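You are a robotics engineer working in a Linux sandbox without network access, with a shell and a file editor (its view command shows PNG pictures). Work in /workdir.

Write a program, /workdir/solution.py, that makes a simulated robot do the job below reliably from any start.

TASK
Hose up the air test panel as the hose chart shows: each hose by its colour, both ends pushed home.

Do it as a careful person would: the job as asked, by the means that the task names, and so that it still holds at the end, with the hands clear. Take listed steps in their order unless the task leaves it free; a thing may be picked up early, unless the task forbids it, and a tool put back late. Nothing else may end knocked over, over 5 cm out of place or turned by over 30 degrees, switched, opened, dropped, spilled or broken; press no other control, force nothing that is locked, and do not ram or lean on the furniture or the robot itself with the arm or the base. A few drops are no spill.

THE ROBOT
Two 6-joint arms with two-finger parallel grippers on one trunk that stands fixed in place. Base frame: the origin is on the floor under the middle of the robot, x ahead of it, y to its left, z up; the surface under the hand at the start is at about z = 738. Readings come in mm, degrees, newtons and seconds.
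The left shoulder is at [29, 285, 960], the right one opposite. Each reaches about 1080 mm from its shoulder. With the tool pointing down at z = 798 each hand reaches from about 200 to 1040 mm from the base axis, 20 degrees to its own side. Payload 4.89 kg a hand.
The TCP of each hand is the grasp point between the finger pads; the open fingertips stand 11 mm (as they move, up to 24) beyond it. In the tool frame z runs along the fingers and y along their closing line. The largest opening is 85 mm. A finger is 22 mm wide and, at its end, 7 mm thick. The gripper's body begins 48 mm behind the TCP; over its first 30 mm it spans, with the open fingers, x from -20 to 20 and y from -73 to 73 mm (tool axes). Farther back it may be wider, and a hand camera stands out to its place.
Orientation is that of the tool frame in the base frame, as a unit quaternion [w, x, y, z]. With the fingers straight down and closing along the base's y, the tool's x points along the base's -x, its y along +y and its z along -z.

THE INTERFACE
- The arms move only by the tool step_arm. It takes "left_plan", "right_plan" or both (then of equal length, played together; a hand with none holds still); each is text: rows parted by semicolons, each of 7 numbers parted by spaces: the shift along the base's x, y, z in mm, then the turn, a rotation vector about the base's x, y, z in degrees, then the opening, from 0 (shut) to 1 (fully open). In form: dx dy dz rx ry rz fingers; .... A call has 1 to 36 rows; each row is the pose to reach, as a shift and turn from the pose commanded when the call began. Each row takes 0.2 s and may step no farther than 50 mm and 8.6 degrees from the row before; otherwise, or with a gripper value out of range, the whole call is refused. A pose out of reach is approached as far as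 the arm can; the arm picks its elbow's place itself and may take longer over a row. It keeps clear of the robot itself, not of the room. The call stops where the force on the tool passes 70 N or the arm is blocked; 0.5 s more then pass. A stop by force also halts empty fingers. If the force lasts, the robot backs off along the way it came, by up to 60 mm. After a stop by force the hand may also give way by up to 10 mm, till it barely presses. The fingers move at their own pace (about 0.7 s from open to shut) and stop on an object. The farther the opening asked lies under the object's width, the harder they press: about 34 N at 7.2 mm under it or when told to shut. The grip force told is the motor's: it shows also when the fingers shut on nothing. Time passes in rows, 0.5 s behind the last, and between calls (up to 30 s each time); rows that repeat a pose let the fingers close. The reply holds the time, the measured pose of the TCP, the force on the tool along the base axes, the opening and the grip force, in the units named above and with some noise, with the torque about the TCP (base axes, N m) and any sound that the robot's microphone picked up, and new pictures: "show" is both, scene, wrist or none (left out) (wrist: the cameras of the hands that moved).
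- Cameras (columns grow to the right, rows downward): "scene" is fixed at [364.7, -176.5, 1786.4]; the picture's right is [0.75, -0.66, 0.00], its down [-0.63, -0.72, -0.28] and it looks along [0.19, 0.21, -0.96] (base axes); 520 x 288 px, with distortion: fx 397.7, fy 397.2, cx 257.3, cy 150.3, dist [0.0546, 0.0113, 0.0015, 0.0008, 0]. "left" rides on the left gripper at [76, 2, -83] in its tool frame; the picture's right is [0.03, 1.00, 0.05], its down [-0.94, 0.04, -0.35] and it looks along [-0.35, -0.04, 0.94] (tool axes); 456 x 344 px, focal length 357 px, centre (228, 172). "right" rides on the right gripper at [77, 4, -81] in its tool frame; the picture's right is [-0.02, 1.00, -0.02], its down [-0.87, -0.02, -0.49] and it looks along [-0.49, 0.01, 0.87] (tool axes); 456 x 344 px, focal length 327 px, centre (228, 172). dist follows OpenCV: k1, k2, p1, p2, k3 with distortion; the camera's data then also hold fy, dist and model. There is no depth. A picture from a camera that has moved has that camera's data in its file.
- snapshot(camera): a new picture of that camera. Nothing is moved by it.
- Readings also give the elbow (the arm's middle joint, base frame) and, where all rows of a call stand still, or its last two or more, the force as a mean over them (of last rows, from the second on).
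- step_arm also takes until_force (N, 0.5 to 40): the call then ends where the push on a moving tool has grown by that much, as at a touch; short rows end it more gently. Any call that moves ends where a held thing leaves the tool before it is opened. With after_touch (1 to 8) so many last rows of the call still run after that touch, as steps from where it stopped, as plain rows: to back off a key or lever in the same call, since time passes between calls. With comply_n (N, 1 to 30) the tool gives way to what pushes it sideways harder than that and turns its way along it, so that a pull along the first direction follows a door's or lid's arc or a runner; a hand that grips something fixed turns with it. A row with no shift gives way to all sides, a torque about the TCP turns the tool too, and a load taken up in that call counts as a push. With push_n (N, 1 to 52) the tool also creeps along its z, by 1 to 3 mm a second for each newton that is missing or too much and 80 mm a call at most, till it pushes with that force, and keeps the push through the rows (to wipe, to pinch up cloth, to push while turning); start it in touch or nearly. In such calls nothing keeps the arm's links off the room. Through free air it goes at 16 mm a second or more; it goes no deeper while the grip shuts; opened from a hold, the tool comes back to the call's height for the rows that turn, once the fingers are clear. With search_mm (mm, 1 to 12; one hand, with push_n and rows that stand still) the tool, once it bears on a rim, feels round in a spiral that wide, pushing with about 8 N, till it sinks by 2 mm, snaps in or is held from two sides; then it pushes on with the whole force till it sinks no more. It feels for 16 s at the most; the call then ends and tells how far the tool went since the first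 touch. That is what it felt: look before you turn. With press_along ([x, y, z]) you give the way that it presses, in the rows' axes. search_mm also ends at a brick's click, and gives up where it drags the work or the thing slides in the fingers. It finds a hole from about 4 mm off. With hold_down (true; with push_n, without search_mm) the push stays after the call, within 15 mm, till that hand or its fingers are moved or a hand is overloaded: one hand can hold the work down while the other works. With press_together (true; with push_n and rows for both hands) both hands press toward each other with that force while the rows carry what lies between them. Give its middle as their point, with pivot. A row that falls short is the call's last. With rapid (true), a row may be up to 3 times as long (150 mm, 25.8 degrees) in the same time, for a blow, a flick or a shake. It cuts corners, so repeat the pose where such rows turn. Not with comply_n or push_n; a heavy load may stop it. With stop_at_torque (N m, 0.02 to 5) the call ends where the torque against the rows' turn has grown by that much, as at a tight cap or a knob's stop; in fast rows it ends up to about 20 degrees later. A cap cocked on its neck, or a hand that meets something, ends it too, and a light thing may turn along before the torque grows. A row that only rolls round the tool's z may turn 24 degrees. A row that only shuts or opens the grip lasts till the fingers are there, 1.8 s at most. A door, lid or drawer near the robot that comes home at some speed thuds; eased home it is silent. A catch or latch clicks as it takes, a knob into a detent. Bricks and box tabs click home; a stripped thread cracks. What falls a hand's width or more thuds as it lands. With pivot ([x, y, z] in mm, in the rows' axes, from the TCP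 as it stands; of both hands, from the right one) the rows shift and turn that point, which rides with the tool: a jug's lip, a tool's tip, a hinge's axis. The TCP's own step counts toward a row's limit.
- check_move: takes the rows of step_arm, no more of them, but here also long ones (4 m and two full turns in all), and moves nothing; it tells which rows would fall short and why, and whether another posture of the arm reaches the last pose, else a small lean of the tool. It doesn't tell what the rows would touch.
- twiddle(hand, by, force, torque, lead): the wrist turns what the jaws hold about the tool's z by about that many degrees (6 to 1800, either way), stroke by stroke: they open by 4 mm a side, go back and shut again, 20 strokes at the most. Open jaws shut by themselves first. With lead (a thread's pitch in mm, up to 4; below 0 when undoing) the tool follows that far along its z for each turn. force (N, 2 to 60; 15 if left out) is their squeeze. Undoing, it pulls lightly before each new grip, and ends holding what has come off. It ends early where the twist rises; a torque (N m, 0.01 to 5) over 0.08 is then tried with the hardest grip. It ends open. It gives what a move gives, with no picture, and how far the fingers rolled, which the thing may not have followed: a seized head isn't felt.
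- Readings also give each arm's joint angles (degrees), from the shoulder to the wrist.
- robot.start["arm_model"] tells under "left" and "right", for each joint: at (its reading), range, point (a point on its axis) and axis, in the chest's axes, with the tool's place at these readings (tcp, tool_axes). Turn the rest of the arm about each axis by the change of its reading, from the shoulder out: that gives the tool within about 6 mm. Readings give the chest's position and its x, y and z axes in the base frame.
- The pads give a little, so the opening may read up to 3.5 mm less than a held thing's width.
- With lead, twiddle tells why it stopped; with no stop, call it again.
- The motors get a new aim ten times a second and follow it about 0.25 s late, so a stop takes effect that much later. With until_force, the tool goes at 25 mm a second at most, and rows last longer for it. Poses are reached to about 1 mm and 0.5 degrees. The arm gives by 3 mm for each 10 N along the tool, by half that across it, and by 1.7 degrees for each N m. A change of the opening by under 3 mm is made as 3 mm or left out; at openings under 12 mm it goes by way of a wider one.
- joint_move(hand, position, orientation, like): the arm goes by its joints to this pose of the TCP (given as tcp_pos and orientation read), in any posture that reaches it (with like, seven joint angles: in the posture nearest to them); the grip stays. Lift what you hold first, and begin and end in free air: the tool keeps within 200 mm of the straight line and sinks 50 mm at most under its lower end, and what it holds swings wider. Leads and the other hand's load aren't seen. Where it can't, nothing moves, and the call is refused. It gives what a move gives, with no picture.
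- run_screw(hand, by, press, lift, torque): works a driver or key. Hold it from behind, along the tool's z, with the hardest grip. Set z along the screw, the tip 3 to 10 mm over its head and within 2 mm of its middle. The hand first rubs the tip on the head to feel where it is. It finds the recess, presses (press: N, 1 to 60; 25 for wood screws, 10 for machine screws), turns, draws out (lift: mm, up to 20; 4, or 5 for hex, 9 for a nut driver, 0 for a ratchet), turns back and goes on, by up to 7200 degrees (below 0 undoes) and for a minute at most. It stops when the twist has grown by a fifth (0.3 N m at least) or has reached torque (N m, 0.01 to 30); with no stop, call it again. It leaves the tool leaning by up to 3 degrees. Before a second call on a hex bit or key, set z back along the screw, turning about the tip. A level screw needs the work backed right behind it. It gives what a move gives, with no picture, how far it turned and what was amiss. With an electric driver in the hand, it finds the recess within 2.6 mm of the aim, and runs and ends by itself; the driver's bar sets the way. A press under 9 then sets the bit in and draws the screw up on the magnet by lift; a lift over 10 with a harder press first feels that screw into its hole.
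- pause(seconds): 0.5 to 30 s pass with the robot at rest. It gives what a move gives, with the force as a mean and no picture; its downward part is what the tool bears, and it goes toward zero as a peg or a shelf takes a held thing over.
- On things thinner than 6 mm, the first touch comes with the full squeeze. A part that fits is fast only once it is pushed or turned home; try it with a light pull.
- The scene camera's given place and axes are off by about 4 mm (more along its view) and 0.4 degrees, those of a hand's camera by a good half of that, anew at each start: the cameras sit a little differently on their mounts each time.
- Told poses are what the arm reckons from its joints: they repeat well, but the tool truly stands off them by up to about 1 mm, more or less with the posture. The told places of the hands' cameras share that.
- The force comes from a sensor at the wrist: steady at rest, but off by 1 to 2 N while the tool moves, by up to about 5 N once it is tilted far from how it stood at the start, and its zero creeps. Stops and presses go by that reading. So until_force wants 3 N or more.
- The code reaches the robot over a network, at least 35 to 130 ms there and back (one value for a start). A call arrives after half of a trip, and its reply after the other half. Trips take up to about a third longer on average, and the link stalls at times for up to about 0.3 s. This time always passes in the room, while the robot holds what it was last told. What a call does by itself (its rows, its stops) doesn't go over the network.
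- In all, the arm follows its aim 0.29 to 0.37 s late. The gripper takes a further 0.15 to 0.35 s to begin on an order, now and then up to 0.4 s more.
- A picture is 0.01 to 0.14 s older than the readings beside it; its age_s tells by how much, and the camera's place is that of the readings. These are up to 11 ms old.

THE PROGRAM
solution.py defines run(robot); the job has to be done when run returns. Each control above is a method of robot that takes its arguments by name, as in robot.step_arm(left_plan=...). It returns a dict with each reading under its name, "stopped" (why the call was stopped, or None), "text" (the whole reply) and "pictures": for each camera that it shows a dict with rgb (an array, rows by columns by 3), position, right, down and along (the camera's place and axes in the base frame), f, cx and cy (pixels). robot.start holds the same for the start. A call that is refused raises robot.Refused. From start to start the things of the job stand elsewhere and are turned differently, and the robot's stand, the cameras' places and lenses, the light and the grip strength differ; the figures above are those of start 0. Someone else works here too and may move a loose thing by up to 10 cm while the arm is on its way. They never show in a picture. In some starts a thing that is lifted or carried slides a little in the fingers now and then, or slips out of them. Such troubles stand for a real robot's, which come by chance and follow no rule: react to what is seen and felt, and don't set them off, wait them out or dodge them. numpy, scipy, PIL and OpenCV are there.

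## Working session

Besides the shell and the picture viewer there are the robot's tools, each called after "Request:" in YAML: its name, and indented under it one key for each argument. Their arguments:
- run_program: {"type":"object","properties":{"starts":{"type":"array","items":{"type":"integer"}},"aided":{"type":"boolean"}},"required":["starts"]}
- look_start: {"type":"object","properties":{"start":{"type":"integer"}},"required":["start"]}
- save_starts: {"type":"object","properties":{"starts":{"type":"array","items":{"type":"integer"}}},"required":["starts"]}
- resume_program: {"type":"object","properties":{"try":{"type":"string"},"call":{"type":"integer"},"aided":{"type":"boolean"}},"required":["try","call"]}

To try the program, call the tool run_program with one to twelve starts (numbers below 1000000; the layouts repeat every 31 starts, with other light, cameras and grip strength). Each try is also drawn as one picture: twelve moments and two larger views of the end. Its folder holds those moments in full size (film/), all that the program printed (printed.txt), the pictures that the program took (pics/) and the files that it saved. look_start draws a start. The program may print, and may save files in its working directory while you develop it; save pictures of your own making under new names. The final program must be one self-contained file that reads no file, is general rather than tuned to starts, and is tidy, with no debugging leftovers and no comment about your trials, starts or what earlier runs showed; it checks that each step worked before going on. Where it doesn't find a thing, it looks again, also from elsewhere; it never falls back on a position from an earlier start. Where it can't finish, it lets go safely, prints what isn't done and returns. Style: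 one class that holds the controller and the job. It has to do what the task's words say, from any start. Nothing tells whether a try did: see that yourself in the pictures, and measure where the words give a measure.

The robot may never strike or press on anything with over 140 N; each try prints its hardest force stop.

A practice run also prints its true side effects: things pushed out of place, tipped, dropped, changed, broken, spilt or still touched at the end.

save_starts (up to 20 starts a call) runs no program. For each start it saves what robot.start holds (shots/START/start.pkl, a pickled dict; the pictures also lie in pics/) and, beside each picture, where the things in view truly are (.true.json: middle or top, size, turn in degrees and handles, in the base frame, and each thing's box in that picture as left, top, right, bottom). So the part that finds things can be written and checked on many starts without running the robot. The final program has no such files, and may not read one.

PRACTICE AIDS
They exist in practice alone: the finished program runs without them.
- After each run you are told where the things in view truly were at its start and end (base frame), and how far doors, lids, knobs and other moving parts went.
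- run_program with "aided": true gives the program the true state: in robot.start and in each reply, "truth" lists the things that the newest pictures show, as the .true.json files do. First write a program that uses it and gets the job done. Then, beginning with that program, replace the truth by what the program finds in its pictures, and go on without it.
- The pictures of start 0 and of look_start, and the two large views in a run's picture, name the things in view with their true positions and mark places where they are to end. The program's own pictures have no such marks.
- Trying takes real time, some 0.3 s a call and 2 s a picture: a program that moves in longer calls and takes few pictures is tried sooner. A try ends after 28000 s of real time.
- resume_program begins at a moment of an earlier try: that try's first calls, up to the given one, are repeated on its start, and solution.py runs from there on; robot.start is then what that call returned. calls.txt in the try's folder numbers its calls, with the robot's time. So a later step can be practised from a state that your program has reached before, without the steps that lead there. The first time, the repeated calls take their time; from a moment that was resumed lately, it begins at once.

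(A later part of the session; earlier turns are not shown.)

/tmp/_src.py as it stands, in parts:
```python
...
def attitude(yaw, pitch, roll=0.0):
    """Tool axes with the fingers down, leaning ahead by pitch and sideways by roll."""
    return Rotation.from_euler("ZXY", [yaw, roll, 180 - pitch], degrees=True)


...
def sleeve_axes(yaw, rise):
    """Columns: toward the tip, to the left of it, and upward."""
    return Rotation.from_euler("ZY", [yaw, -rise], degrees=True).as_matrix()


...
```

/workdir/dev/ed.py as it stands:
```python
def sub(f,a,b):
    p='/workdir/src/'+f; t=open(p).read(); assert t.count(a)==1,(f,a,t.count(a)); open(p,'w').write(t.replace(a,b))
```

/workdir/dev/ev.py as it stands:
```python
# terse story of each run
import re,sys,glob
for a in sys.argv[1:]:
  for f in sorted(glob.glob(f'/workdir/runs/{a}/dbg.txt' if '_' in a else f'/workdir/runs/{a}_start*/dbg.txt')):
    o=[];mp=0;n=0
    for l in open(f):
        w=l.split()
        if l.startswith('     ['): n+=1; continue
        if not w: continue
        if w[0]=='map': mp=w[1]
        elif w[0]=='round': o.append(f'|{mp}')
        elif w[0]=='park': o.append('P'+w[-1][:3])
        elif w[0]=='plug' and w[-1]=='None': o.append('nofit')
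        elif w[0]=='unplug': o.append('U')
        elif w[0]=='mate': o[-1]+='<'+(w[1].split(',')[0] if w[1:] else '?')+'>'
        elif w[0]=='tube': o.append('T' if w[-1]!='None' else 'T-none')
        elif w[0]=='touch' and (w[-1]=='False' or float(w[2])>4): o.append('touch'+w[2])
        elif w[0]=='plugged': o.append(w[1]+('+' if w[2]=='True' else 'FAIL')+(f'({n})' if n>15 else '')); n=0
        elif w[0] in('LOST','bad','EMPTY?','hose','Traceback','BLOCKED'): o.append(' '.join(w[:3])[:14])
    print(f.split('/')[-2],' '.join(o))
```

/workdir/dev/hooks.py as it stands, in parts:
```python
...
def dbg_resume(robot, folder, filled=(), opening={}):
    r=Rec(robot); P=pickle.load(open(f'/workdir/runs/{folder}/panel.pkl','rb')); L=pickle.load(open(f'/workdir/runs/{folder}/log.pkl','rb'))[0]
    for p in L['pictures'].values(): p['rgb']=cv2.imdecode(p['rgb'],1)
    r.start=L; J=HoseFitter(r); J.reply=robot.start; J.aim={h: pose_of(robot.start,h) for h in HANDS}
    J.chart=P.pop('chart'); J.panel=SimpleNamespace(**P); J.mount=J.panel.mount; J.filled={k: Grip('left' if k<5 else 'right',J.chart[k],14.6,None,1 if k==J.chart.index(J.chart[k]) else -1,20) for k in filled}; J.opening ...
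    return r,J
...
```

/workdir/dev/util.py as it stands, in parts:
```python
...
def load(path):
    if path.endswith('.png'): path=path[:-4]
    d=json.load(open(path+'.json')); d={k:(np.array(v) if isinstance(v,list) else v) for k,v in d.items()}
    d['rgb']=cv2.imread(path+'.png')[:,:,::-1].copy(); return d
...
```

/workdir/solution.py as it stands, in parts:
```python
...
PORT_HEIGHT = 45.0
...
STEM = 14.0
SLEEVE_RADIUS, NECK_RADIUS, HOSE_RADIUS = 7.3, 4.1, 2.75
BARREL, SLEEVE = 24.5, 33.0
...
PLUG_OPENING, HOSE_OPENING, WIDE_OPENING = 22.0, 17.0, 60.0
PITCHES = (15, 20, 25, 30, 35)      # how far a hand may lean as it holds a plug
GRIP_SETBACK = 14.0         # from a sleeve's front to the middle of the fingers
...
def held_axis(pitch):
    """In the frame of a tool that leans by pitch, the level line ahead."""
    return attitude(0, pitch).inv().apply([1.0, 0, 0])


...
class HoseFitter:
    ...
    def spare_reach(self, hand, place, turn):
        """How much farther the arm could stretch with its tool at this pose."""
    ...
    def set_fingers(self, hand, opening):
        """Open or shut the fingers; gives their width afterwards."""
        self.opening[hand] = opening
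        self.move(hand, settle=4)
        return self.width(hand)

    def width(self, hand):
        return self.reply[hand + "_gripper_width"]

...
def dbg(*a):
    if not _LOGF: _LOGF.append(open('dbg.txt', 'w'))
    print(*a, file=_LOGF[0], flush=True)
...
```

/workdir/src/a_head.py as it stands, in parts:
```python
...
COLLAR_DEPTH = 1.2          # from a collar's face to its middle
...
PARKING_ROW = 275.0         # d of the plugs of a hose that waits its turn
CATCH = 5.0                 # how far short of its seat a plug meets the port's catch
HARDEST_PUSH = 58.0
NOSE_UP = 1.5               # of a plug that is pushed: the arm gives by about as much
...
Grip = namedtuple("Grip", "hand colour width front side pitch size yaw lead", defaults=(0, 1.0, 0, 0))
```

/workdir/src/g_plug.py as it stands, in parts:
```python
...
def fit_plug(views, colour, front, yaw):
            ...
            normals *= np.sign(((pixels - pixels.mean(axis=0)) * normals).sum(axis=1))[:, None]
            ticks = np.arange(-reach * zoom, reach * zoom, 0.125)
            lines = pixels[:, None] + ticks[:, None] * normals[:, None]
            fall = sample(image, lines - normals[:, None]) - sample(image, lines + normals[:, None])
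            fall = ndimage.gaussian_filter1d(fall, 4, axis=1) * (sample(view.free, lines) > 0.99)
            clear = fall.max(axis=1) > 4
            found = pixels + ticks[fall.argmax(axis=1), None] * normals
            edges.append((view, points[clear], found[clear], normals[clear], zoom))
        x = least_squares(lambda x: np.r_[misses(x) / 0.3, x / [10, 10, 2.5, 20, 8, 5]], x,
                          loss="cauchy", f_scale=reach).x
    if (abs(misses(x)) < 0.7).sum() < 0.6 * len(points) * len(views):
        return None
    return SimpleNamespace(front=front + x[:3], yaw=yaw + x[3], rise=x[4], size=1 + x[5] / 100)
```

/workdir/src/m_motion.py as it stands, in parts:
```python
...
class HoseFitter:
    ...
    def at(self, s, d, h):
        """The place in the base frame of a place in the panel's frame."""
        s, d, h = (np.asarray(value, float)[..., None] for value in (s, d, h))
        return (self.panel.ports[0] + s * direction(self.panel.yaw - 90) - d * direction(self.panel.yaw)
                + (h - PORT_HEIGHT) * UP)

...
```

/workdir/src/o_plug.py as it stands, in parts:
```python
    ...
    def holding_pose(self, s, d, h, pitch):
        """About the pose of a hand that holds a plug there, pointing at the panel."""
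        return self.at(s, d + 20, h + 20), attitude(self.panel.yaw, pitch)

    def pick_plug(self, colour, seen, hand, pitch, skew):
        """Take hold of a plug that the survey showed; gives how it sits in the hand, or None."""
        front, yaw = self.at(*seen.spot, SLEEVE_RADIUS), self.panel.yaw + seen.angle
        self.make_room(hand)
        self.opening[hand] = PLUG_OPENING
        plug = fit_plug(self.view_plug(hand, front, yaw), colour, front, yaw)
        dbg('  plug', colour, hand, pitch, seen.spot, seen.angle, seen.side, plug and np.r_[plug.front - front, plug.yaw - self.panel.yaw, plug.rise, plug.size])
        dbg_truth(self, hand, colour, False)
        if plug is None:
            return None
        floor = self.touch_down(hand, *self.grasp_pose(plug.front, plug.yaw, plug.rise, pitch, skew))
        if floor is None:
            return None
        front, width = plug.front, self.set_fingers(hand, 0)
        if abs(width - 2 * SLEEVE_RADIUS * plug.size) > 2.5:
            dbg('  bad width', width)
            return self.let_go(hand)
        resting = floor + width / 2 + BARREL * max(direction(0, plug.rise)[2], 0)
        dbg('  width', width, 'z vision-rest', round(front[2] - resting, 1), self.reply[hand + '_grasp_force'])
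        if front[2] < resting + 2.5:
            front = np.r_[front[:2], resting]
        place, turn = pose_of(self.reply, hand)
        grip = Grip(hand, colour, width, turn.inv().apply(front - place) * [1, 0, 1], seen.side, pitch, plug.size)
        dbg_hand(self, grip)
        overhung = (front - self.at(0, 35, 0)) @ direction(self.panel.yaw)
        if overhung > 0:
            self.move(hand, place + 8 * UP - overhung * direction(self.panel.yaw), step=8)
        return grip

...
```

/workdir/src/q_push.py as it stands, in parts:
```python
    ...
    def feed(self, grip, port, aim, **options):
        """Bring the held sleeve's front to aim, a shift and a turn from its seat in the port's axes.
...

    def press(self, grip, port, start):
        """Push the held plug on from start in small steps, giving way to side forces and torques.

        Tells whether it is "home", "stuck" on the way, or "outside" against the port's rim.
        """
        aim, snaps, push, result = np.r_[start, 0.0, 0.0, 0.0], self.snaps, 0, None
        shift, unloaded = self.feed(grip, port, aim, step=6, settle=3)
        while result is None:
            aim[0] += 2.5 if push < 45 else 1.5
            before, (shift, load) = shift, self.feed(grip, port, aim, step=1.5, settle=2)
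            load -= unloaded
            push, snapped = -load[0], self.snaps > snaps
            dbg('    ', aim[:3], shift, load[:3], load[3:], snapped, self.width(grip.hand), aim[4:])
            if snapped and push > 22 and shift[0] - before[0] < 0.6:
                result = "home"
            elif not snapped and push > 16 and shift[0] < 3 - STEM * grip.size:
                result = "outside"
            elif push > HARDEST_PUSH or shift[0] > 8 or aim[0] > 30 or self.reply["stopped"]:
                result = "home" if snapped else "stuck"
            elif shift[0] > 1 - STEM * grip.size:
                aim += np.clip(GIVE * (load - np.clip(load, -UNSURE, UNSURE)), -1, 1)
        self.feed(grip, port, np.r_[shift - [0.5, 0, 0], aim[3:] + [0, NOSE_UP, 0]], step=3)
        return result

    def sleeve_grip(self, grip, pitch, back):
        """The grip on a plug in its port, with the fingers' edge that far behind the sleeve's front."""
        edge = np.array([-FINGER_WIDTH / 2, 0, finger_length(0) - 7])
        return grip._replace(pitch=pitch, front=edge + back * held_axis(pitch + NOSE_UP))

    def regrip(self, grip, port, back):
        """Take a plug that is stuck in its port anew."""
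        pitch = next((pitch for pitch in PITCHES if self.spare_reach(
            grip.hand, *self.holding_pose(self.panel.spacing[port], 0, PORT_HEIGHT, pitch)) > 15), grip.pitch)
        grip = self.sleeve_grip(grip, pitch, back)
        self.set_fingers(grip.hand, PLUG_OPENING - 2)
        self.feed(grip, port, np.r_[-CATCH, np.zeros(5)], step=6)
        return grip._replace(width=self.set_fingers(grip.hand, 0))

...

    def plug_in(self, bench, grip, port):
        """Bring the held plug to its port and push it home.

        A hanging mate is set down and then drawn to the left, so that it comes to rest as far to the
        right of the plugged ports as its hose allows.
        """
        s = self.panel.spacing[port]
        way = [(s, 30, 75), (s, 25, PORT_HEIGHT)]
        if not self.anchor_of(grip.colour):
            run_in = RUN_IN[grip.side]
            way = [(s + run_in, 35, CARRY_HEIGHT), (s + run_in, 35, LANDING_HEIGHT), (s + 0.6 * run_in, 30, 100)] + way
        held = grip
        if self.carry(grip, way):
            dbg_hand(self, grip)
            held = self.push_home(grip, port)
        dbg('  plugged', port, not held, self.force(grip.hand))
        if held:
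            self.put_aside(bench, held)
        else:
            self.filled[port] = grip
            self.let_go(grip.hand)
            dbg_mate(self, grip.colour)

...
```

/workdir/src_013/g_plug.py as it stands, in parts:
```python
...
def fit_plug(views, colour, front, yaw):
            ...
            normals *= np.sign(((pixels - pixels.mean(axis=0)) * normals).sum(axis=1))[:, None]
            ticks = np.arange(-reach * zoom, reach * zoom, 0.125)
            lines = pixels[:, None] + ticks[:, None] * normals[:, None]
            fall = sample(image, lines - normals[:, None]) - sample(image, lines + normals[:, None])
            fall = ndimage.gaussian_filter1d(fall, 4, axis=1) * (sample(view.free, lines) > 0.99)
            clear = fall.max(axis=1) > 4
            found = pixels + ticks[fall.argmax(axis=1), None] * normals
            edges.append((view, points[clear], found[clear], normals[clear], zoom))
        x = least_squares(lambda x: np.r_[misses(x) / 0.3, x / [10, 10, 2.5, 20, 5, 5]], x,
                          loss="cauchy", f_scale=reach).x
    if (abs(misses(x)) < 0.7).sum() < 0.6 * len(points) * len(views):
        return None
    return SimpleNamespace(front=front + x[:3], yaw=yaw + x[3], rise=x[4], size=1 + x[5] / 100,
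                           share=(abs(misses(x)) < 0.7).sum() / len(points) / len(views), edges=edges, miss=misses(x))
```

```bash
cd /workdir; python3 - <<'E'
import sys; sys.path.insert(0,'dev')
from ed import sub
p='/workdir/src/q_push.py'; t=open(p).read()
a=t.index('    def regrip('); b=t.index('    def plug_in(')
t=t[:a]+'''    def regrip(self, grip, port, depth, back):
        """Take a plug anew that is stuck at this depth in its port."""
        pitch = next((pitch for pitch in PITCHES if self.spare_reach(
            grip.hand, *self.holding_pose(self.panel.spacing[port], 0, PORT_HEIGHT, pitch)) > 15), grip.pitch)
        grip = self.sleeve_grip(grip, pitch, back)
        self.set_fingers(grip.hand, PLUG_OPENING - 2)
        self.feed(grip, port, np.r_[depth, np.zeros(5)], step=6)
        return grip._replace(width=self.set_fingers(grip.hand, 0))

    def push_home(self, grip, port):
        """Push the held plug into the port; gives None once it is home, else the grip with the plug drawn out again.

        A plug that does not go in may have tipped between the fingers, so it is offered again as if it had.
        """
        jams = 0
        for tilt, aside in ((0, 0), (6, 0), (-5, 0), (12, 0), (0, 2.2), (0, -2.2), (-11, 0), (18, 0)):
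            tipped = grip._replace(pitch=grip.pitch - tilt,
                                   front=grip.front + GRIP_SETBACK * (held_axis(grip.pitch - tilt) - held_axis(grip.pitch)))
            start = np.array([-STEM * grip.size - 5, aside, 0])
            result, depth = self.press(tipped, port, start)
            dbg('  pressed', tilt, aside, result, depth)
            if result == "stuck":
                # Fingers on the sleeve's taper do not slip, and leave the plug free to line itself up.
                behind = self.regrip(grip, port, depth, grip.size * (BARREL + SLEEVE) / 2)
                if behind.width > HOSE_RADIUS:
                    result, _ = self.press(behind, port, [depth - 3, 0, 0], inside=True)
                dbg('  again', behind.width, result)
                if result != "home":
                    grip = tipped = self.regrip(grip, port, depth, 4)
                    jams += 1
            if result == "home":
                return None
            self.feed(tipped, port, np.r_[start, 0, 0, 0], step=3)
            if jams == 2 or self.width(grip.hand) < 1.5 * SLEEVE_RADIUS:
                break
        return grip

'''+t[b:]
open(p,'w').write(t)
sub('q_push.py','def press(self, grip, port, start):','def press(self, grip, port, start, inside=False):')
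sub('q_push.py','''or "outside" against the port's rim.''','''or "outside" against the port's rim,
        and how deep a light push brought it.''')
sub('q_push.py','''        while result is None:
''','''        depth = shift[0]
        while result is None:
''')
sub('q_push.py','''            dbg('    ', aim''','''            depth = shift[0] if push < 28 else depth
            inside = inside or shift[0] > 3 - STEM * grip.size
            dbg('    ', aim''')
sub('q_push.py','elif not snapped and push > 16 and shift[0] < 3 - STEM * grip.size:','elif not snapped and push > 16 and not inside:')
sub('q_push.py','''step=3)
        return result
''','''step=3)
        return result, depth
''')
sub('g_plug.py','x / [10, 10, 2.5, 20, 8, 5]','x / [10, 10, 2.5, 20, 5, 5]')
sub('o_plug.py','seen.side, pitch, plug.size)','seen.side, pitch,\n                    size=width / 2 / SLEEVE_RADIUS)')
E
grep -n "def press" -A30 src/q_push.py | head -34; dev/build.sh dev/run_dev.py; python3 -m pyflakes solution.py
```

```text
18:    def press(self, grip, port, start, inside=False):
19-        """Push the held plug on from start in small steps, giving way to side forces and torques.
20-
21-        Tells whether it is "home", "stuck" on the way, or "outside" against the port's rim,
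22-        and how deep a light push brought it.
23-        """
24-        aim, snaps, push, result = np.r_[start, 0.0, 0.0, 0.0], self.snaps, 0, None
25-        shift, unloaded = self.feed(grip, port, aim, step=6, settle=3)
26-        depth = shift[0]
27-        while result is None:
28-            aim[0] += 2.5 if push < 45 else 1.5
29-            before, (shift, load) = shift, self.feed(grip, port, aim, step=1.5, settle=2)
30-            load -= unloaded
31-            push, snapped = -load[0], self.snaps > snaps
32-            depth = shift[0] if push < 28 else depth
33-            inside = inside or shift[0] > 3 - STEM * grip.size
34-            dbg('    ', aim[:3], shift, load[:3], load[3:], snapped, self.width(grip.hand), aim[4:])
35-            if snapped and push > 22 and shift[0] - before[0] < 0.6:
36-                result = "home"
37-            elif not snapped and push > 16 and not inside:
38-                result = "outside"
39-            elif push > HARDEST_PUSH or shift[0] > 8 or aim[0] > 30 or self.reply["stopped"]:
40-                result = "home" if snapped else "stuck"
41-            elif shift[0] > 1 - STEM * grip.size:
42-                aim += np.clip(GIVE * (load - np.clip(load, -UNSURE, UNSURE)), -1, 1)
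43-        self.feed(grip, port, np.r_[shift - [0.5, 0, 0], aim[3:] + [0, NOSE_UP, 0]], step=3)
44-        return result, depth
45-
46-    def sleeve_grip(self, grip, pitch, back):
47-        """The grip on a plug in its port, with the fingers' edge that far behind the sleeve's front."""
48-        edge = np.array([-FINGER_WIDTH / 2, 0, finger_length(0) - 7])
python3.13: No module named pyflakes
```

Request:
run_program:
  starts: [5,11,31,32,35,41,39,40]
  aided: true

```text
start 5: the program ran to its end; ended at 962 s after 450 calls; force stops 0; side effects: none; picture: runs/028_start5/film.png
truly, at the start (base frame, mm): green air hose middle [676.0, 188.0, 758.0]; green hose plug middle [720.0, 277.0, 752.0], turned 170.0 degrees; green hose plug middle [681.0, 286.0, 753.0], turned 160.0 degrees; blue air hose middle [599.0, 185.0, 755.0]; blue hose plug middle [698.0, 183.0, 753.0], turned -109.0 degrees; blue hose plug middle [687.0, 140.0, 752.0], turned -99.0 degrees; black air hose middle [625.0, 31.0, 748.0]; black hose plug middle [713.0, 82.0, 752.0], turned -77.0 degrees; black hose plug middle [726.0, 23.0, 752.0], turned -77.0 degrees; yellow air hose middle [559.0, -12.0, 748.0]; yellow hose plug middle [594.0, 96.0, 752.0], turned -36.0 degrees; yellow hose plug middle [673.0, -2.0, 752.0], turned -68.0 degrees; red air hose middle [670.0, -283.0, 748.0]; red hose plug middle [699.0, -185.0, 752.0], turned -33.0 degrees; red hose plug middle [740.0, -213.0, 752.0], turned -27.0 degrees; black regulator bonnet middle [640.0, -397.0, 785.0], turned -49.0 degrees
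truly, at the end (base frame, mm): green air hose middle [689.0, -37.0, 783.0]; green hose plug middle [786.0, -116.0, 789.0], turned 95.0 degrees; green hose plug middle [770.0, 58.0, 789.0], turned 96.0 degrees; blue air hose middle [651.0, 303.0, 782.0]; blue hose plug middle [751.0, 253.0, 789.0], turned 95.0 degrees; blue hose plug middle [740.0, 372.0, 789.0], turned 96.0 degrees; black air hose middle [699.0, -138.0, 782.0]; black hose plug middle [779.0, -42.0, 789.0], turned -84.0 degrees; black hose plug middle [796.0, -220.0, 789.0], turned -84.0 degrees; yellow air hose middle [667.0, 220.0, 783.0]; yellow hose plug middle [745.0, 322.0, 789.0], turned -83.0 degrees; yellow hose plug middle [763.0, 133.0, 789.0], turned -85.0 degrees; red air hose middle [679.0, 96.0, 783.0]; red hose plug middle [756.0, 197.0, 789.0], turned -84.0 degrees; red hose plug middle [774.0, 9.0, 789.0], turned -86.0 degrees; black regulator bonnet middle [640.0, -397.0, 785.0], turned -49.0 degrees
filled [0, 1, 2, 3, 4, 5, 6, 7, 8, 9] calls 451

start 11: the program ran to its end; ended at 1042 s after 503 calls; force stops 0; side effects: none; picture: runs/028_start11/film.png
truly, at the start (base frame, mm): green air hose middle [882.0, 313.0, 739.0]; green hose plug middle [878.0, 215.0, 741.0], turned 162.0 degrees; green hose plug middle [842.0, 227.0, 741.0], turned 173.0 degrees; blue air hose middle [762.0, 159.0, 739.0]; blue hose plug middle [859.0, 135.0, 741.0], turned -122.0 degrees; blue hose plug middle [828.0, 84.0, 741.0], turned -121.0 degrees; black air hose middle [666.0, 12.0, 739.0]; black hose plug middle [760.0, 52.0, 741.0], turned -84.0 degrees; black hose plug middle [763.0, -20.0, 741.0], turned -91.0 degrees; yellow air hose middle [697.0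, -33.0, 741.0]; yellow hose plug middle [797.0, -13.0, 741.0], turned -110.0 degrees; yellow hose plug middle [782.0, -89.0, 741.0], turned -95.0 degrees; red air hose middle [656.0, -238.0, 739.0]; red hose plug middle [739.0, -289.0, 741.0], turned -140.0 degrees; red hose plug middle [701.0, -328.0, 741.0], turned -137.0 degrees; black regulator bonnet middle [613.0, -379.0, 773.0], turned -108.0 degrees
truly, at the end (base frame, mm): green air hose middle [757.0, -107.0, 774.0]; green hose plug middle [861.0, -41.0, 780.0], turned -101.0 degrees; green hose plug middle [824.0, -211.0, 779.0], turned -103.0 degrees; blue air hose middle [825.0, 229.0, 769.0]; blue hose plug middle [928.0, 267.0, 780.0], turned -102.0 degrees; blue hose plug middle [902.0, 150.0, 779.0], turned -103.0 degrees; black air hose middle [736.0, -208.0, 775.0]; black hose plug middle [840.0, -138.0, 780.0], turned -102.0 degrees; black hose plug middle [801.0, -314.0, 779.0], turned -102.0 degrees; yellow air hose middle [814.0, 143.0, 772.0]; yellow hose plug middle [917.0, 218.0, 780.0], turned -101.0 degrees; yellow hose plug middle [877.0, 33.0, 779.0], turned -103.0 degrees; red air hose middle [788.0, 22.0, 773.0]; red hose plug middle [891.0, 96.0, 780.0], turned -102.0 degrees; red hose plug middle [850.0, -89.0, 780.0], turned -103.0 degrees; red adjusting cap middle [550.0, -528.0, 745.0], turned -68.0 degrees
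filled [0, 1, 2, 3, 4, 5, 6, 7, 8, 9] calls 504

start 31: the program ran to its end; ended at 968 s after 475 calls; force stops 0; side effects: none; picture: runs/028_start31/film.png
truly, at the start (base frame, mm): green air hose middle [573.0, 292.0, 743.0]; green hose plug middle [678.0, 311.0, 746.0], turned -112.0 degrees; green hose plug middle [647.0, 207.0, 746.0], turned -114.0 degrees; blue air hose middle [566.0, 141.0, 743.0]; blue hose plug middle [662.0, 174.0, 746.0], turned -88.0 degrees; blue hose plug middle [664.0, 114.0, 746.0], turned -88.0 degrees; black air hose middle [517.0, -68.0, 746.0]; black hose plug middle [590.0, 5.0, 746.0], turned -62.0 degrees; black hose plug middle [619.0, -57.0, 746.0], turned -66.0 degrees; yellow air hose middle [557.0, -83.0, 747.0]; yellow hose plug middle [628.0, -142.0, 747.0], turned -145.0 degrees; yellow hose plug middle [605.0, -173.0, 746.0], turned -147.0 degrees; red air hose middle [436.0, -177.0, 743.0]; red hose plug middle [534.0, -153.0, 746.0], turned -94.0 degrees; red hose plug middle [531.0, -213.0, 746.0], turned -93.0 degrees; brass spring seat middle [636.0, -465.0, 758.0], turned -97.0 degrees
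truly, at the end (base frame, mm): green air hose middle [618.0, -122.0, 776.0]; green hose plug middle [712.0, -41.0, 783.0], turned -94.0 degrees; green hose plug middle [700.0, -215.0, 783.0], turned -95.0 degrees; blue air hose middle [636.0, 219.0, 772.0]; blue hose plug middle [734.0, 273.0, 783.0], turned -93.0 degrees; blue hose plug middle [726.0, 153.0, 783.0], turned -94.0 degrees; black air hose middle [611.0, -224.0, 779.0]; black hose plug middle [705.0, -141.0, 783.0], turned -94.0 degrees; black hose plug middle [692.0, -320.0, 784.0], turned -94.0 degrees; yellow air hose middle [639.0, 136.0, 774.0]; yellow hose plug middle [731.0, 223.0, 783.0], turned -93.0 degrees; yellow hose plug middle [717.0, 34.0, 783.0], turned -95.0 degrees; red air hose middle [629.0, 11.0, 775.0]; red hose plug middle [722.0, 98.0, 784.0], turned -93.0 degrees; red hose plug middle [708.0, -91.0, 783.0], turned -95.0 degrees; black regulator bonnet middle [513.0, -420.0, 778.0], turned -145.0 degrees
filled [0, 1, 2, 3, 4, 5, 6, 7, 8, 9] calls 476

start 32: the program ran to its end; ended at 894 s after 439 calls; force stops 0; side effects: none; picture: runs/028_start32/film.png
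truly, at the start (base frame, mm): green air hose middle [664.0, 209.0, 740.0]; green hose plug middle [682.0, 308.0, 740.0], turned -28.0 degrees; green hose plug middle [729.0, 287.0, 740.0], turned -23.0 degrees; blue air hose middle [689.0, 147.0, 736.0]; blue hose plug middle [787.0, 125.0, 740.0], turned -122.0 degrees; blue hose plug middle [758.0, 67.0, 740.0], turned -123.0 degrees; black air hose middle [661.0, -11.0, 736.0]; black hose plug middle [757.0, 24.0, 740.0], turned -87.0 degrees; black hose plug middle [760.0, -36.0, 740.0], turned -87.0 degrees; yellow air hose middle [569.0, -40.0, 739.0]; yellow hose plug middle [670.0, -20.0, 741.0], turned -95.0 degrees; yellow hose plug middle [663.0, -83.0, 740.0], turned -98.0 degrees; red air hose middle [639.0, -315.0, 736.0]; red hose plug middle [670.0, -223.0, 740.0], turned -36.0 degrees; red hose plug middle [698.0, -233.0, 740.0], turned -21.0 degrees; black regulator bonnet middle [661.0, -483.0, 769.0], turned -117.0 degrees
truly, at the end (base frame, mm): green air hose middle [733.0, -112.0, 771.0]; green hose plug middle [815.0, -18.0, 777.0], turned -85.0 degrees; green hose plug middle [830.0, -192.0, 777.0], turned -85.0 degrees; blue air hose middle [697.0, 228.0, 767.0]; blue hose plug middle [787.0, 296.0, 777.0], turned -85.0 degrees; blue hose plug middle [797.0, 177.0, 777.0], turned -85.0 degrees; black air hose middle [742.0, -214.0, 774.0]; black hose plug middle [823.0, -117.0, 777.0], turned -85.0 degrees; black hose plug middle [839.0, -296.0, 778.0], turned -86.0 degrees; yellow air hose middle [712.0, 144.0, 769.0]; yellow hose plug middle [791.0, 246.0, 777.0], turned -84.0 degrees; yellow hose plug middle [808.0, 57.0, 777.0], turned -86.0 degrees; red air hose middle [723.0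, 20.0, 770.0]; red hose plug middle [802.0, 122.0, 777.0], turned -84.0 degrees; red hose plug middle [819.0, -67.0, 777.0], turned -86.0 degrees; red adjusting cap middle [626.0, -538.0, 742.0], turned -85.0 degrees
filled [0, 1, 2, 3, 4, 5, 6, 7, 8, 9] calls 440

start 35: the program ran to its end; ended at 869 s after 426 calls; force stops 0; side effects: none; picture: runs/028_start35/film.png
truly, at the start (base frame, mm): green air hose middle [502.0, 249.0, 734.0]; green hose plug middle [589.0, 309.0, 737.0], turned -74.0 degrees; green hose plug middle [602.0, 230.0, 737.0], turned -78.0 degrees; blue air hose middle [599.0, 117.0, 734.0]; blue hose plug middle [627.0, 219.0, 737.0], turned -32.0 degrees; blue hose plug middle [689.0, 168.0, 737.0], turned -41.0 degrees; black air hose middle [581.0, -32.0, 734.0]; black hose plug middle [671.0, 13.0, 737.0], turned -81.0 degrees; black hose plug middle [680.0, -46.0, 737.0], turned -81.0 degrees; yellow air hose middle [592.0, -158.0, 738.0]; yellow hose plug middle [670.0, -94.0, 737.0], turned -80.0 degrees; yellow hose plug middle [699.0, -179.0, 737.0], turned -86.0 degrees; red air hose middle [579.0, -216.0, 737.0]; red hose plug middle [684.0, -206.0, 738.0], turned -103.0 degrees; red hose plug middle [656.0, -289.0, 737.0], turned -115.0 degrees; black regulator bonnet middle [628.0, -388.0, 769.0], turned -63.0 degrees
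truly, at the end (base frame, mm): green air hose middle [644.0, -95.0, 769.0]; green hose plug middle [725.0, -1.0, 775.0], turned -85.0 degrees; green hose plug middle [739.0, -175.0, 775.0], turned -86.0 degrees; blue air hose middle [611.0, 246.0, 767.0]; blue hose plug middle [700.0, 313.0, 775.0], turned -85.0 degrees; blue hose plug middle [709.0, 193.0, 775.0], turned -86.0 degrees; black air hose middle [653.0, -197.0, 772.0]; black hose plug middle [733.0, -101.0, 775.0], turned -85.0 degrees; black hose plug middle [747.0, -280.0, 776.0], turned -86.0 degrees; yellow air hose middle [626.0, 161.0, 768.0]; yellow hose plug middle [704.0, 263.0, 775.0], turned -85.0 degrees; yellow hose plug middle [719.0, 74.0, 775.0], turned -86.0 degrees; red air hose middle [636.0, 37.0, 768.0]; red hose plug middle [714.0, 138.0, 775.0], turned -85.0 degrees; red hose plug middle [729.0, -51.0, 775.0], turned -86.0 degrees; red adjusting cap middle [590.0, -574.0, 740.0], turned -88.0 degrees
filled [0, 1, 2, 3, 4, 5, 6, 7, 8, 9] calls 427

start 41: the program ran to its end; ended at 1077 s after 491 calls; force stops 0; side effects: none; picture: runs/028_start41/film.png
truly, at the start (base frame, mm): green air hose middle [566.0, 183.0, 737.0]; green hose plug middle [624.0, 268.0, 740.0], turned -52.0 degrees; green hose plug middle [662.0, 218.0, 740.0], turned -52.0 degrees; blue air hose middle [525.0, 154.0, 739.0]; blue hose plug middle [628.0, 145.0, 741.0], turned -113.0 degrees; blue hose plug middle [603.0, 84.0, 740.0], turned -115.0 degrees; black air hose middle [566.0, 46.0, 737.0]; black hose plug middle [668.0, 30.0, 740.0], turned -116.0 degrees; black hose plug middle [642.0, -24.0, 740.0], turned -116.0 degrees; yellow air hose middle [556.0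, -74.0, 737.0]; yellow hose plug middle [654.0, -63.0, 740.0], turned -101.0 degrees; yellow hose plug middle [653.0, -101.0, 740.0], turned -89.0 degrees; red air hose middle [481.0, -244.0, 737.0]; red hose plug middle [579.0, -244.0, 740.0], turned -105.0 degrees; red hose plug middle [577.0, -268.0, 740.0], turned -90.0 degrees; black regulator bonnet middle [608.0, -457.0, 773.0], turned -144.0 degrees
truly, at the end (base frame, mm): green air hose middle [619.0, -119.0, 771.0]; green hose plug middle [710.0, -34.0, 778.0], turned -90.0 degrees; green hose plug middle [707.0, -209.0, 778.0], turned -92.0 degrees; blue air hose middle [620.0, 223.0, 767.0]; blue hose plug middle [717.0, 281.0, 777.0], turned -91.0 degrees; blue hose plug middle [714.0, 161.0, 778.0], turned -91.0 degrees; black air hose middle [617.0, -222.0, 773.0]; black hose plug middle [708.0, -134.0, 778.0], turned -90.0 degrees; black hose plug middle [705.0, -314.0, 778.0], turned -91.0 degrees; yellow air hose middle [627.0, 138.0, 769.0]; yellow hose plug middle [716.0, 231.0, 778.0], turned -90.0 degrees; yellow hose plug middle [712.0, 41.0, 778.0], turned -92.0 degrees; red air hose middle [624.0, 13.0, 770.0]; red hose plug middle [713.0, 106.0, 778.0], turned -90.0 degrees; red hose plug middle [709.0, -84.0, 777.0], turned -92.0 degrees; red adjusting cap middle [545.0, -597.0, 743.0], turned -137.0 degrees
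filled [0, 1, 2, 3, 4, 5, 6, 7, 8, 9] calls 492

start 39: the program ran to its end; ended at 935 s after 451 calls; force stops 0; side effects: none; picture: runs/028_start39/film.png
truly, at the start (base frame, mm): green air hose middle [583.0, 380.0, 752.0]; green hose plug middle [675.0, 325.0, 755.0], turned -146.0 degrees; green hose plug middle [606.0, 282.0, 755.0], turned -133.0 degrees; blue air hose middle [569.0, 127.0, 752.0]; blue hose plug middle [650.0, 190.0, 755.0], turned -71.0 degrees; blue hose plug middle [670.0, 128.0, 755.0], turned -71.0 degrees; black air hose middle [535.0, -16.0, 752.0]; black hose plug middle [599.0, 49.0, 755.0], turned -49.0 degrees; black hose plug middle [638.0, 7.0, 755.0], turned -49.0 degrees; yellow air hose middle [547.0, -69.0, 756.0]; yellow hose plug middle [657.0, -82.0, 756.0], turned -101.0 degrees; yellow hose plug middle [589.0, -164.0, 755.0], turned -137.0 degrees; red air hose middle [585.0, -279.0, 752.0]; red hose plug middle [647.0, -197.0, 755.0], turned -57.0 degrees; red hose plug middle [684.0, -252.0, 755.0], turned -55.0 degrees; black regulator bonnet middle [605.0, -403.0, 785.0], turned -56.0 degrees
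truly, at the end (base frame, mm): green air hose middle [623.0, -97.0, 786.0]; green hose plug middle [710.0, -9.0, 793.0], turned -88.0 degrees; green hose plug middle [712.0, -184.0, 793.0], turned -90.0 degrees; blue air hose middle [612.0, 245.0, 783.0]; blue hose plug middle [705.0, 306.0, 793.0], turned -88.0 degrees; blue hose plug middle [707.0, 186.0, 793.0], turned -90.0 degrees; black air hose middle [626.0, -192.0, 789.0]; black hose plug middle [711.0, -109.0, 793.0], turned -88.0 degrees; black hose plug middle [714.0, -289.0, 793.0], turned -89.0 degrees; yellow air hose middle [621.0, 161.0, 785.0]; yellow hose plug middle [706.0, 256.0, 793.0], turned -88.0 degrees; yellow hose plug middle [709.0, 66.0, 793.0], turned -90.0 degrees; red air hose middle [623.0, 36.0, 786.0]; red hose plug middle [708.0, 131.0, 793.0], turned -89.0 degrees; red hose plug middle [711.0, -59.0, 793.0], turned -90.0 degrees; red adjusting cap middle [515.0, -559.0, 758.0], turned -129.0 degrees
filled [0, 1, 2, 3, 4, 5, 6, 7, 8, 9] calls 452

start 40: the program ran to its end; ended at 1277 s after 596 calls; force stops 0; side effects: none; picture: runs/028_start40/film.png
truly, at the start (base frame, mm): green air hose middle [627.0, 262.0, 738.0]; green hose plug middle [735.0, 240.0, 741.0], turned -92.0 degrees; green hose plug middle [649.0, 163.0, 741.0], turned -147.0 degrees; blue air hose middle [693.0, 51.0, 738.0]; blue hose plug middle [716.0, 147.0, 741.0], turned -31.0 degrees; blue hose plug middle [750.0, 129.0, 741.0], turned -14.0 degrees; black air hose middle [726.0, 32.0, 748.0]; black hose plug middle [803.0, 110.0, 742.0], turned -57.0 degrees; black hose plug middle [828.0, -5.0, 742.0], turned -92.0 degrees; yellow air hose middle [690.0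, -208.0, 741.0]; yellow hose plug middle [718.0, -117.0, 741.0], turned -35.0 degrees; yellow hose plug middle [746.0, -128.0, 741.0], turned -19.0 degrees; red air hose middle [712.0, -187.0, 743.0]; red hose plug middle [797.0, -203.0, 742.0], turned -123.0 degrees; red hose plug middle [802.0, -240.0, 741.0], turned -105.0 degrees; black regulator bonnet middle [724.0, -429.0, 771.0], turned -50.0 degrees
truly, at the end (base frame, mm): green air hose middle [757.0, -112.0, 773.0]; green hose plug middle [839.0, -20.0, 779.0], turned -85.0 degrees; green hose plug middle [850.0, -194.0, 778.0], turned -87.0 degrees; blue air hose middle [728.0, 230.0, 768.0]; blue hose plug middle [817.0, 294.0, 778.0], turned -85.0 degrees; blue hose plug middle [826.0, 175.0, 778.0], turned -86.0 degrees; black air hose middle [766.0, -215.0, 790.0]; black hose plug middle [845.0, -120.0, 778.0], turned -85.0 degrees; black hose plug middle [857.0, -299.0, 779.0], turned -87.0 degrees; yellow air hose middle [743.0, 144.0, 772.0]; yellow hose plug middle [834.0, 55.0, 778.0], turned 92.0 degrees; yellow hose plug middle [822.0, 244.0, 779.0], turned 95.0 degrees; red air hose middle [751.0, 22.0, 770.0]; red hose plug middle [830.0, 119.0, 778.0], turned -85.0 degrees; red hose plug middle [842.0, -70.0, 779.0], turned -87.0 degrees; thrust bearing middle [700.0, -515.0, 738.0], turned -95.0 degrees
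filled [0, 1, 2, 3, 4, 5, 6, 7, 8, 9] calls 597
```

```bash
cd /workdir; python3 dev/ev.py 028
```

```text
028_start11 |0 Pgre |1 0+<113> |2 2+<119> |3 Pyel |4 Pbla |5 1+<95> |6 U |7 4+<-42> |8 1+<189> |9 3+<107> |10 6+<189> |11 5+<116> |12 8+<175> |13 7+<114> |14 9+<180>
028_start31 |0 Pgre |1 0+<134> |2 2+(19)<120> |3 Pbla |4 1+<123> |5 4+<190> |6 LOST 0.0 3FAIL LOST 0.0 |7 3+(16)<130> |8 6+<190> |9 5+<?> |10 LOST 0.0 8FAIL LOST 0.0 |11 8+<175> |12 7+<?> |13 9+<180>
028_start32 |0 Pgre |1 0+<142> |2 2+<120> |3 Pyel |4 Pbla |5 1+<139> |6 4+<190> |7 3+<?> |8 6+<190> |9 5+<?> |10 8+<176> |11 7+<138> |12 9+<180>
028_start35 |0 Pgre |1 0+<132> |2 2+<120> |3 1+<146> |4 4+<190> |5 Pbla |6 3+<?> |7 6+<190> |8 5+<?> |9 8+<175> |10 7+<?> |11 9+<180>
028_start39 |0 Pgre |1 0+<117> |2 2+<120> |3 Pyel |4 Pbla |5 1+<115> |6 4+<190> |7 3+<?> |8 6+<190> |9 5+<86> |10 8+(16)<175> |11 7+<102> |12 9+<180>
028_start40 |0 Pbla |1 Pgre |2 0+<105> |3 2+(26)<119> |4 Pred |5 Pyel T |7 Pyel T |9 Pyel T |11 1+<107> |12 4+<190> |13 3+<84> |14 U |15 6+<-34> |16 Pred T |18 3+<190> |19 5+<91> |20 8+<175> |21 7+<113> |22 9+<180>
028_start41 |0 Pbla |1 Pblu |2 Pgre |3 0+<128> |4 2+(16)<119> |5 1+<125> |6 4+<189> |7 Pred T |9 3+(17)<131> |10 6+<189> |11 5+<134> |12 8+<174> |13 7+(16)<?> |14 LOST 0.0 9FAIL LOST 0.0 |15 9+<180>
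028_start5 |0 Pgre |1 Pblu T touch4.7 |3 Pblu T |5 Pblu T |7 0+<106> |8 2+<120> |9 1+<120> |10 4+<190> |11 3+<?> |12 6+<190> |13 5+(16)<105> |14 8+<175> |15 7+<?> |16 9+<180>
```

```bash
cd /workdir; cp -r src src_028; cat > dev/seat.py <<'E'
# true seating of plugs over the rounds of aided runs
import sys,glob,re,pickle,numpy as np
for f in sorted(glob.glob(f'/workdir/runs/{sys.argv[1]}_start*')):
    L=pickle.load(open(f+'/log.pkl','rb')); P=pickle.load(open(f+'/panel.pkl','rb')); y=np.radians(P['yaw']); H={k:[] for k in range(10)}
    for c,o in enumerate(L):
        for t in o.get('truth',[]):
            if t['name'].endswith('plug'):
                v=np.array(t['centre'])-P['ports'][0]; s=v@[np.sin(y),-np.cos(y),0]; d=-v@[np.cos(y),np.sin(y),0]-0.2*t['size'][2]
                k=abs(P['spacing']-s).argmin()
                if abs(P['spacing'][k]-s)<4 and abs(v[2])<3 and d<12: H[k].append(round(d,1))
    print(f[-8:],' '.join(f'{h[0]:.1f}>{h[-1]:.1f}' if h and abs(h[0]-h[-1])>0.25 else f'{h[-1]:.1f}' if h else '-' for h in H.values()))
E
python3 dev/seat.py 028; python3 dev/seat.py 025; ls runs/028_start5
```

```text
_start11 11.2>1.0 10.5>1.3 11.7>1.5 11.9>0.7 11.2>1.0 11.0>0.8 11.6>1.4 11.9>0.7 11.9>0.8 11.5>1.3
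_start31 9.0>1.0 11.5>0.4 10.5>0.5 11.6>0.5 11.0>1.0 10.7>0.7 11.2>1.1 10.6>0.6 11.3>0.3 11.8>0.9
_start32 11.5>0.5 11.9>0.9 11.1>1.0 11.9>0.9 11.7>0.7 11.3>0.3 11.7>0.7 11.1>1.1 11.7>0.8 11.0>1.0
_start35 11.0>1.0 11.0>1.0 11.5>1.5 11.9>0.9 10.1>1.0 10.0>1.0 11.9>1.0 11.9>1.0 11.9>0.9 11.3>1.2
_start39 11.7>1.7 10.4>1.4 10.3>1.3 9.0>1.0 10.9>0.9 11.9>0.9 11.6>0.6 11.2>1.2 11.2>1.2 11.6>0.6
_start40 10.5>2.6 11.8>0.8 11.3>1.2 10.8>0.8 12.0>1.0 11.8>0.8 11.0>1.0 11.2>1.2 10.0>1.0 11.8>0.8
_start41 11.7>0.7 11.7>0.7 10.2>1.2 11.0>1.0 11.7>0.7 11.1>1.1 11.0>1.0 11.0>1.0 11.4>0.4 11.2>0.2
8_start5 12.0>0.9 11.7>0.7 10.3>1.2 11.5>1.5 11.7>0.6 10.8>0.8 10.5>1.4 11.2>1.2 11.3>1.3 11.2>1.1
_start11 12.0>0.8 11.3>4.3 11.5>1.3 - 12.0>4.9 - - - - -
5_start2 10.7>1.7 10.4>1.5 10.7>1.7 10.8>0.9 10.7>1.7 11.4>1.3 11.1>1.0 8.8>0.8 11.5>1.4 11.4>1.3
5_start3 11.7>1.5 10.1>2.0 11.5>1.3 10.0>2.0 9.5>1.3 11.9>1.7 11.4>1.2 10.0>1.8 9.2>1.0 9.3>1.3
5_start5 10.7>0.7 11.5>0.4 10.0>1.0 11.3>0.3 11.4>1.4 10.6>4.5 11.2>1.2 12.0>0.9 11.1 11.1>4.0
5_start6 11.3>1.3 11.3>1.3 11.1>1.1 11.3>0.3 11.9>0.9 12.0>1.0 12.0>0.9 12.0>1.0 11.0>1.0 7.2>1.2
5_start7 11.2>1.1 11.2>1.1 11.6>0.4 10.2>1.1 11.9>0.8 11.9>0.8 11.9>0.9 10.9>0.9 11.9>0.8 11.4>0.4
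5_start8 10.9>1.9 10.5>1.5 11.5>1.5 11.2>1.2 10.1>1.0 11.1>1.1 10.7>1.7 10.4>1.4 10.4>1.4 10.8>0.8
5_start9 11.2>0.2 10.4>0.4 11.9>0.9 10.5>0.5 11.7>0.6 11.4>0.5 11.7>0.6 10.9>0.9 11.8>0.7 11.5>0.5
calls.txt
dbg.txt
film
film.png
log.pkl
map000.jpg
map001.jpg
map002.jpg
map003.jpg
map004.jpg
map005.jpg
map006.jpg
map007.jpg
map008.jpg
map009.jpg
map010.jpg
map011.jpg
map012.jpg
map013.jpg
map014.jpg
map015.jpg
map016.jpg
map017.jpg
panel.pkl
pics
printed.txt
solution.py
```

```bash
cd /workdir; python3 - <<'E'
import pickle,numpy as np,re
f='runs/028_start40'
L=pickle.load(open(f+'/log.pkl','rb')); P=pickle.load(open(f+'/panel.pkl','rb')); y=np.radians(P['yaw']); last=None
for c,o in enumerate(L):
    for t in o.get('truth',[]):
        if t['name']=='blue hose plug':
            v=np.array(t['centre'])-P['ports'][0]; s=v@[np.sin(y),-np.cos(y),0]; d=-v@[np.cos(y),np.sin(y),0]-0.2*t['size'][2]
            if abs(s)<4 and d<14 and t['centre']!=last: print(c,t['centre'],round(d,1),t['tilt'],t['yaw'],end=' | '); last=t['centre']
t=open(f+'/dbg.txt').read(); i=t.index('plugged 0'); print(); print(t[t.rindex('inhand',0,i):i+30])
E
```

```text
90 [807.0, 294.0, 778.0] 12.5 92 -86.0 | 91 [809.0, 294.0, 778.0] 10.5 91 -86.0 | 92 [811.0, 294.0, 778.0] 8.5 91 -86.0 | 94 [813.0, 294.0, 778.0] 6.5 91 -86.0 | 96 [816.0, 294.0, 778.0] 3.6 90 -86.0 | 97 [817.0, 294.0, 779.0] 2.6 90 -87.0 | 100 [817.0, 294.0, 778.0] 2.6 90 -87.0 | 
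inhand err [-0.23  0.11  0.3 ] tilt 0.1 front [-13.39   0.    24.77]
     [-15.83   0.     0.  ] [-15.49   0.52  -0.22] [-0.18  0.32 -0.07] [-0.08  0.03 -0.03] False 13.9 [0. 0.]
     [-13.33   0.     0.  ] [-13.34  -0.22  -0.22] [ 0.28 -0.32 -0.15] [0.05 0.13 0.03] False 13.9 [0. 0.]
     [-10.83   0.     0.  ] [-11.24   0.33  -0.17] [-2.68  0.6   0.85] [-0.    0.09  0.01] False 13.9 [0. 0.]
     [-8.33  0.15  0.3 ] [-10.14   0.03  -0.44] [-7.84  0.46  1.18] [0.04 0.   0.03] False 13.9 [0. 0.]
     [-5.83  0.27  0.71] [-7.65  0.37 -0.28] [-9.15  0.5   0.49] [-0.1  -0.1  -0.04] False 13.9 [0. 0.]
     [-3.33  0.39  0.88] [-7.53  0.36 -0.16] [-14.12   0.47   2.  ] [-0.09 -0.09 -0.03] False 13.9 [0. 0.]
     [-0.83  0.51  1.58] [-6.03  0.12 -0.24] [-16.42   0.09   1.8 ] [-0.13 -0.06 -0.05] False 13.9 [0. 0.]
     [1.67 0.53 2.21] [-6.    0.05 -0.1 ] [-24.04   1.5    1.4 ] [-0.09 -0.05 -0.02] False 13.9 [0. 0.]
     [4.17 0.91 2.7 ] [-2.66  0.54 -0.1 ] [-23.81   0.89   1.01] [-0.09 -0.08 -0.03] False 13.9 [0. 0.]
     [6.67 1.13 3.06] [-1.51  0.28 -0.03] [-23.23  -0.85  -0.73] [-0.12 -0.02 -0.03] False 13.9 [0. 0.]
     [9.17 0.92 2.8 ] [-1.48  0.3   0.01] [-33.91   2.37   2.1 ] [-0.08 -0.03 -0.01] False 13.9 [0. 0.]
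     [11.67  1.51  3.53] [-1.44  0.31  0.06] [-40.25  -0.08   2.08] [-0.04 -0.   -0.01] True 13.9 [0. 0.]
  pressed 0 0 home -1.5084080392823802
  plugged 0 True [-0.3 -0.3 -0.8
```

```bash
cd /workdir; python3 - <<'E'
import sys; sys.path.insert(0,'dev')
from ed import sub
sub('q_push.py','''        self.feed(grip, port, np.r_[shift - [0.5, 0, 0]''','''        if result == "home":
            # The catch snaps a little short of the seat, where friction may still hold the plug: rock it under load.
            aim[0] += max(FIRM_PUSH - push, 0) / ARM_STIFFNESS
            for rock in ((1.5, 1.0), (-1.5, -1.0), (0, 0)):
                shift, load = self.feed(grip, port, aim + np.r_[np.zeros(4), rock], step=1.5, settle=2)
                dbg('    rock', shift, (load - unloaded)[:3])
        self.feed(grip, port, np.r_[shift - [0.5, 0, 0]''')
sub('a_head.py','HARDEST_PUSH = 58.0','FIRM_PUSH, HARDEST_PUSH = 38.0, 58.0\nARM_STIFFNESS = 3.1         # N per mm toward the panel')
sub('a_head.py','''CATCH = 5.0                 # how far short of its seat a plug meets the port's catch
''','')
E
grep -n CATCH src/*; grep -n "^round" runs/028_start40/dbg.txt | head -4; python3 - <<'E'
import pickle,numpy as np
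L=pickle.load(open('/workdir/runs/028_start40/log.pkl','rb'))
for c in range(84,102):
    if 'grip' in L[c]: print(c,L[c]['grip'])
    if 'snap' in L[c].get('text','').partition('heard:')[2]: print('snap',c)
E
cat > dev/run_exp5.py <<'E'
def run(robot):
    r,J=dbg_resume(robot,'028_start40',[],{'left':0}); L=pickle.load(open('/workdir/runs/028_start40/log.pkl','rb'))
    g=Grip(**[o['grip'] for o in L[:99] if 'grip' in o][-1]); aim=np.array([11.67,1.51,3.53,0,0,0]); axes=sleeve_axes(J.panel.yaw,0); turn=attitude(J.panel.yaw,g.pitch+NOSE_UP)
    J.aim['left']=(J.at(0,COLLAR_DEPTH,45)+J.panel.offset['left']+axes@aim[:3]-turn.apply(g.front),turn)
    for rock in ((0,0),(1.5,1),(-1.5,-1),(0,0),(3,0),(-3,0),(0,3),(0,-3),(0,0)):
        dbg(rock,*J.feed(g,0,aim+np.r_[np.zeros(4),rock],step=1.5,settle=2))
E
dev/build.sh dev/run_exp5.py
```

```text
3:round blue 0 call 28 t 71.8
12:round blue 0 call 49 t 127.2
21:round blue 0 call 69 t 180.2
44:round blue 2 call 106 t 250.8
86 {'hand': 'left', 'colour': 'blue', 'width': 13.9, 'front': array([-13.39326371,   0.        ,  24.7676082 ]), 'side': 1, 'pitch': 15, 'size': 0.952054794520548, 'yaw': 0, 'lead': 0}
snap 99
```

Request:
resume_program:
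  try: "028_start40"
  call: 99
  aided: true

```text
start 40: the program ran to its end; ended at 246 s after 9 calls; force stops 0; side effects: wh blue hose a is still touched; picture: runs/029_start40/film.png
truly, at the start (base frame, mm): green air hose middle [627.0, 262.0, 738.0]; green hose plug middle [735.0, 240.0, 741.0], turned -92.0 degrees; green hose plug middle [649.0, 163.0, 741.0], turned -147.0 degrees; blue air hose middle [693.0, 51.0, 738.0]; blue hose plug middle [716.0, 147.0, 741.0], turned -31.0 degrees; blue hose plug middle [750.0, 129.0, 741.0], turned -14.0 degrees; black air hose middle [726.0, 32.0, 748.0]; black hose plug middle [803.0, 110.0, 742.0], turned -57.0 degrees; black hose plug middle [828.0, -5.0, 742.0], turned -92.0 degrees; yellow air hose middle [690.0, -208.0, 741.0]; yellow hose plug middle [718.0, -117.0, 741.0], turned -35.0 degrees; yellow hose plug middle [746.0, -128.0, 741.0], turned -19.0 degrees; red air hose middle [712.0, -187.0, 743.0]; red hose plug middle [797.0, -203.0, 742.0], turned -123.0 degrees; red hose plug middle [802.0, -240.0, 741.0], turned -105.0 degrees; black regulator bonnet middle [724.0, -429.0, 771.0], turned -50.0 degrees
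truly, at the end (base frame, mm): green air hose middle [454.0, -15.0, 738.0]; green hose plug middle [565.0, -27.0, 741.0], turned -87.0 degrees; green hose plug middle [475.0, -118.0, 741.0], turned -150.0 degrees; blue air hose middle [717.0, 257.0, 755.0]; blue hose plug middle [819.0, 294.0, 779.0], turned -86.0 degrees; blue hose plug middle [801.0, 190.0, 741.0], turned -105.0 degrees; black air hose middle [473.0, -248.0, 744.0]; black hose plug middle [540.0, -165.0, 743.0], turned -53.0 degrees; black hose plug middle [580.0, -263.0, 742.0], turned -81.0 degrees; yellow air hose middle [690.0, -208.0, 741.0]; yellow hose plug middle [718.0, -117.0, 741.0], turned -35.0 degrees; yellow hose plug middle [746.0, -128.0, 741.0], turned -19.0 degrees; red air hose middle [712.0, -187.0, 743.0]; red hose plug middle [797.0, -203.0, 742.0], turned -123.0 degrees; red hose plug middle [802.0, -240.0, 741.0], turned -105.0 degrees; hose chart middle [1042.0, -77.0, 875.0], turned -86.0 degrees
```

```bash
cd /workdir; cat runs/029_start40/dbg.txt
```

```text
(0, 0) [-1.44  0.31  0.26] [-39.82   0.32   1.07  -0.07  -0.1   -0.03]
(1.5, 1) [-1.04  0.13  0.15] [-39.86  -0.59   1.68  -0.07  -0.24  -0.04]
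(-1.5, -1) [ 0.16  0.44 -0.1 ] [-34.35   0.08   0.64  -0.07   0.15   0.12]
(0, 0) [0.17 0.37 0.05] [-34.25   0.2    0.2   -0.03  -0.    -0.05]
(3, 0) [-0.01  0.51  0.26] [-39.87  -1.42  -0.4    0.03  -0.64   0.04]
(-3, 0) [ 0.07  0.26 -0.18] [-32.5   -0.07   0.91  -0.     0.52   0.05]
(0, 3) [ 0.   -0.03  0.18] [-36.39   2.54   0.16  -0.16  -0.09  -0.59]
(0, -3) [-0.    0.29  0.05] [-35.39  -1.24  -0.25  -0.03  -0.07   0.49]
(0, 0) [0.17 0.22 0.05] [-34.92   0.04  -0.73  -0.13  -0.08  -0.07]
```

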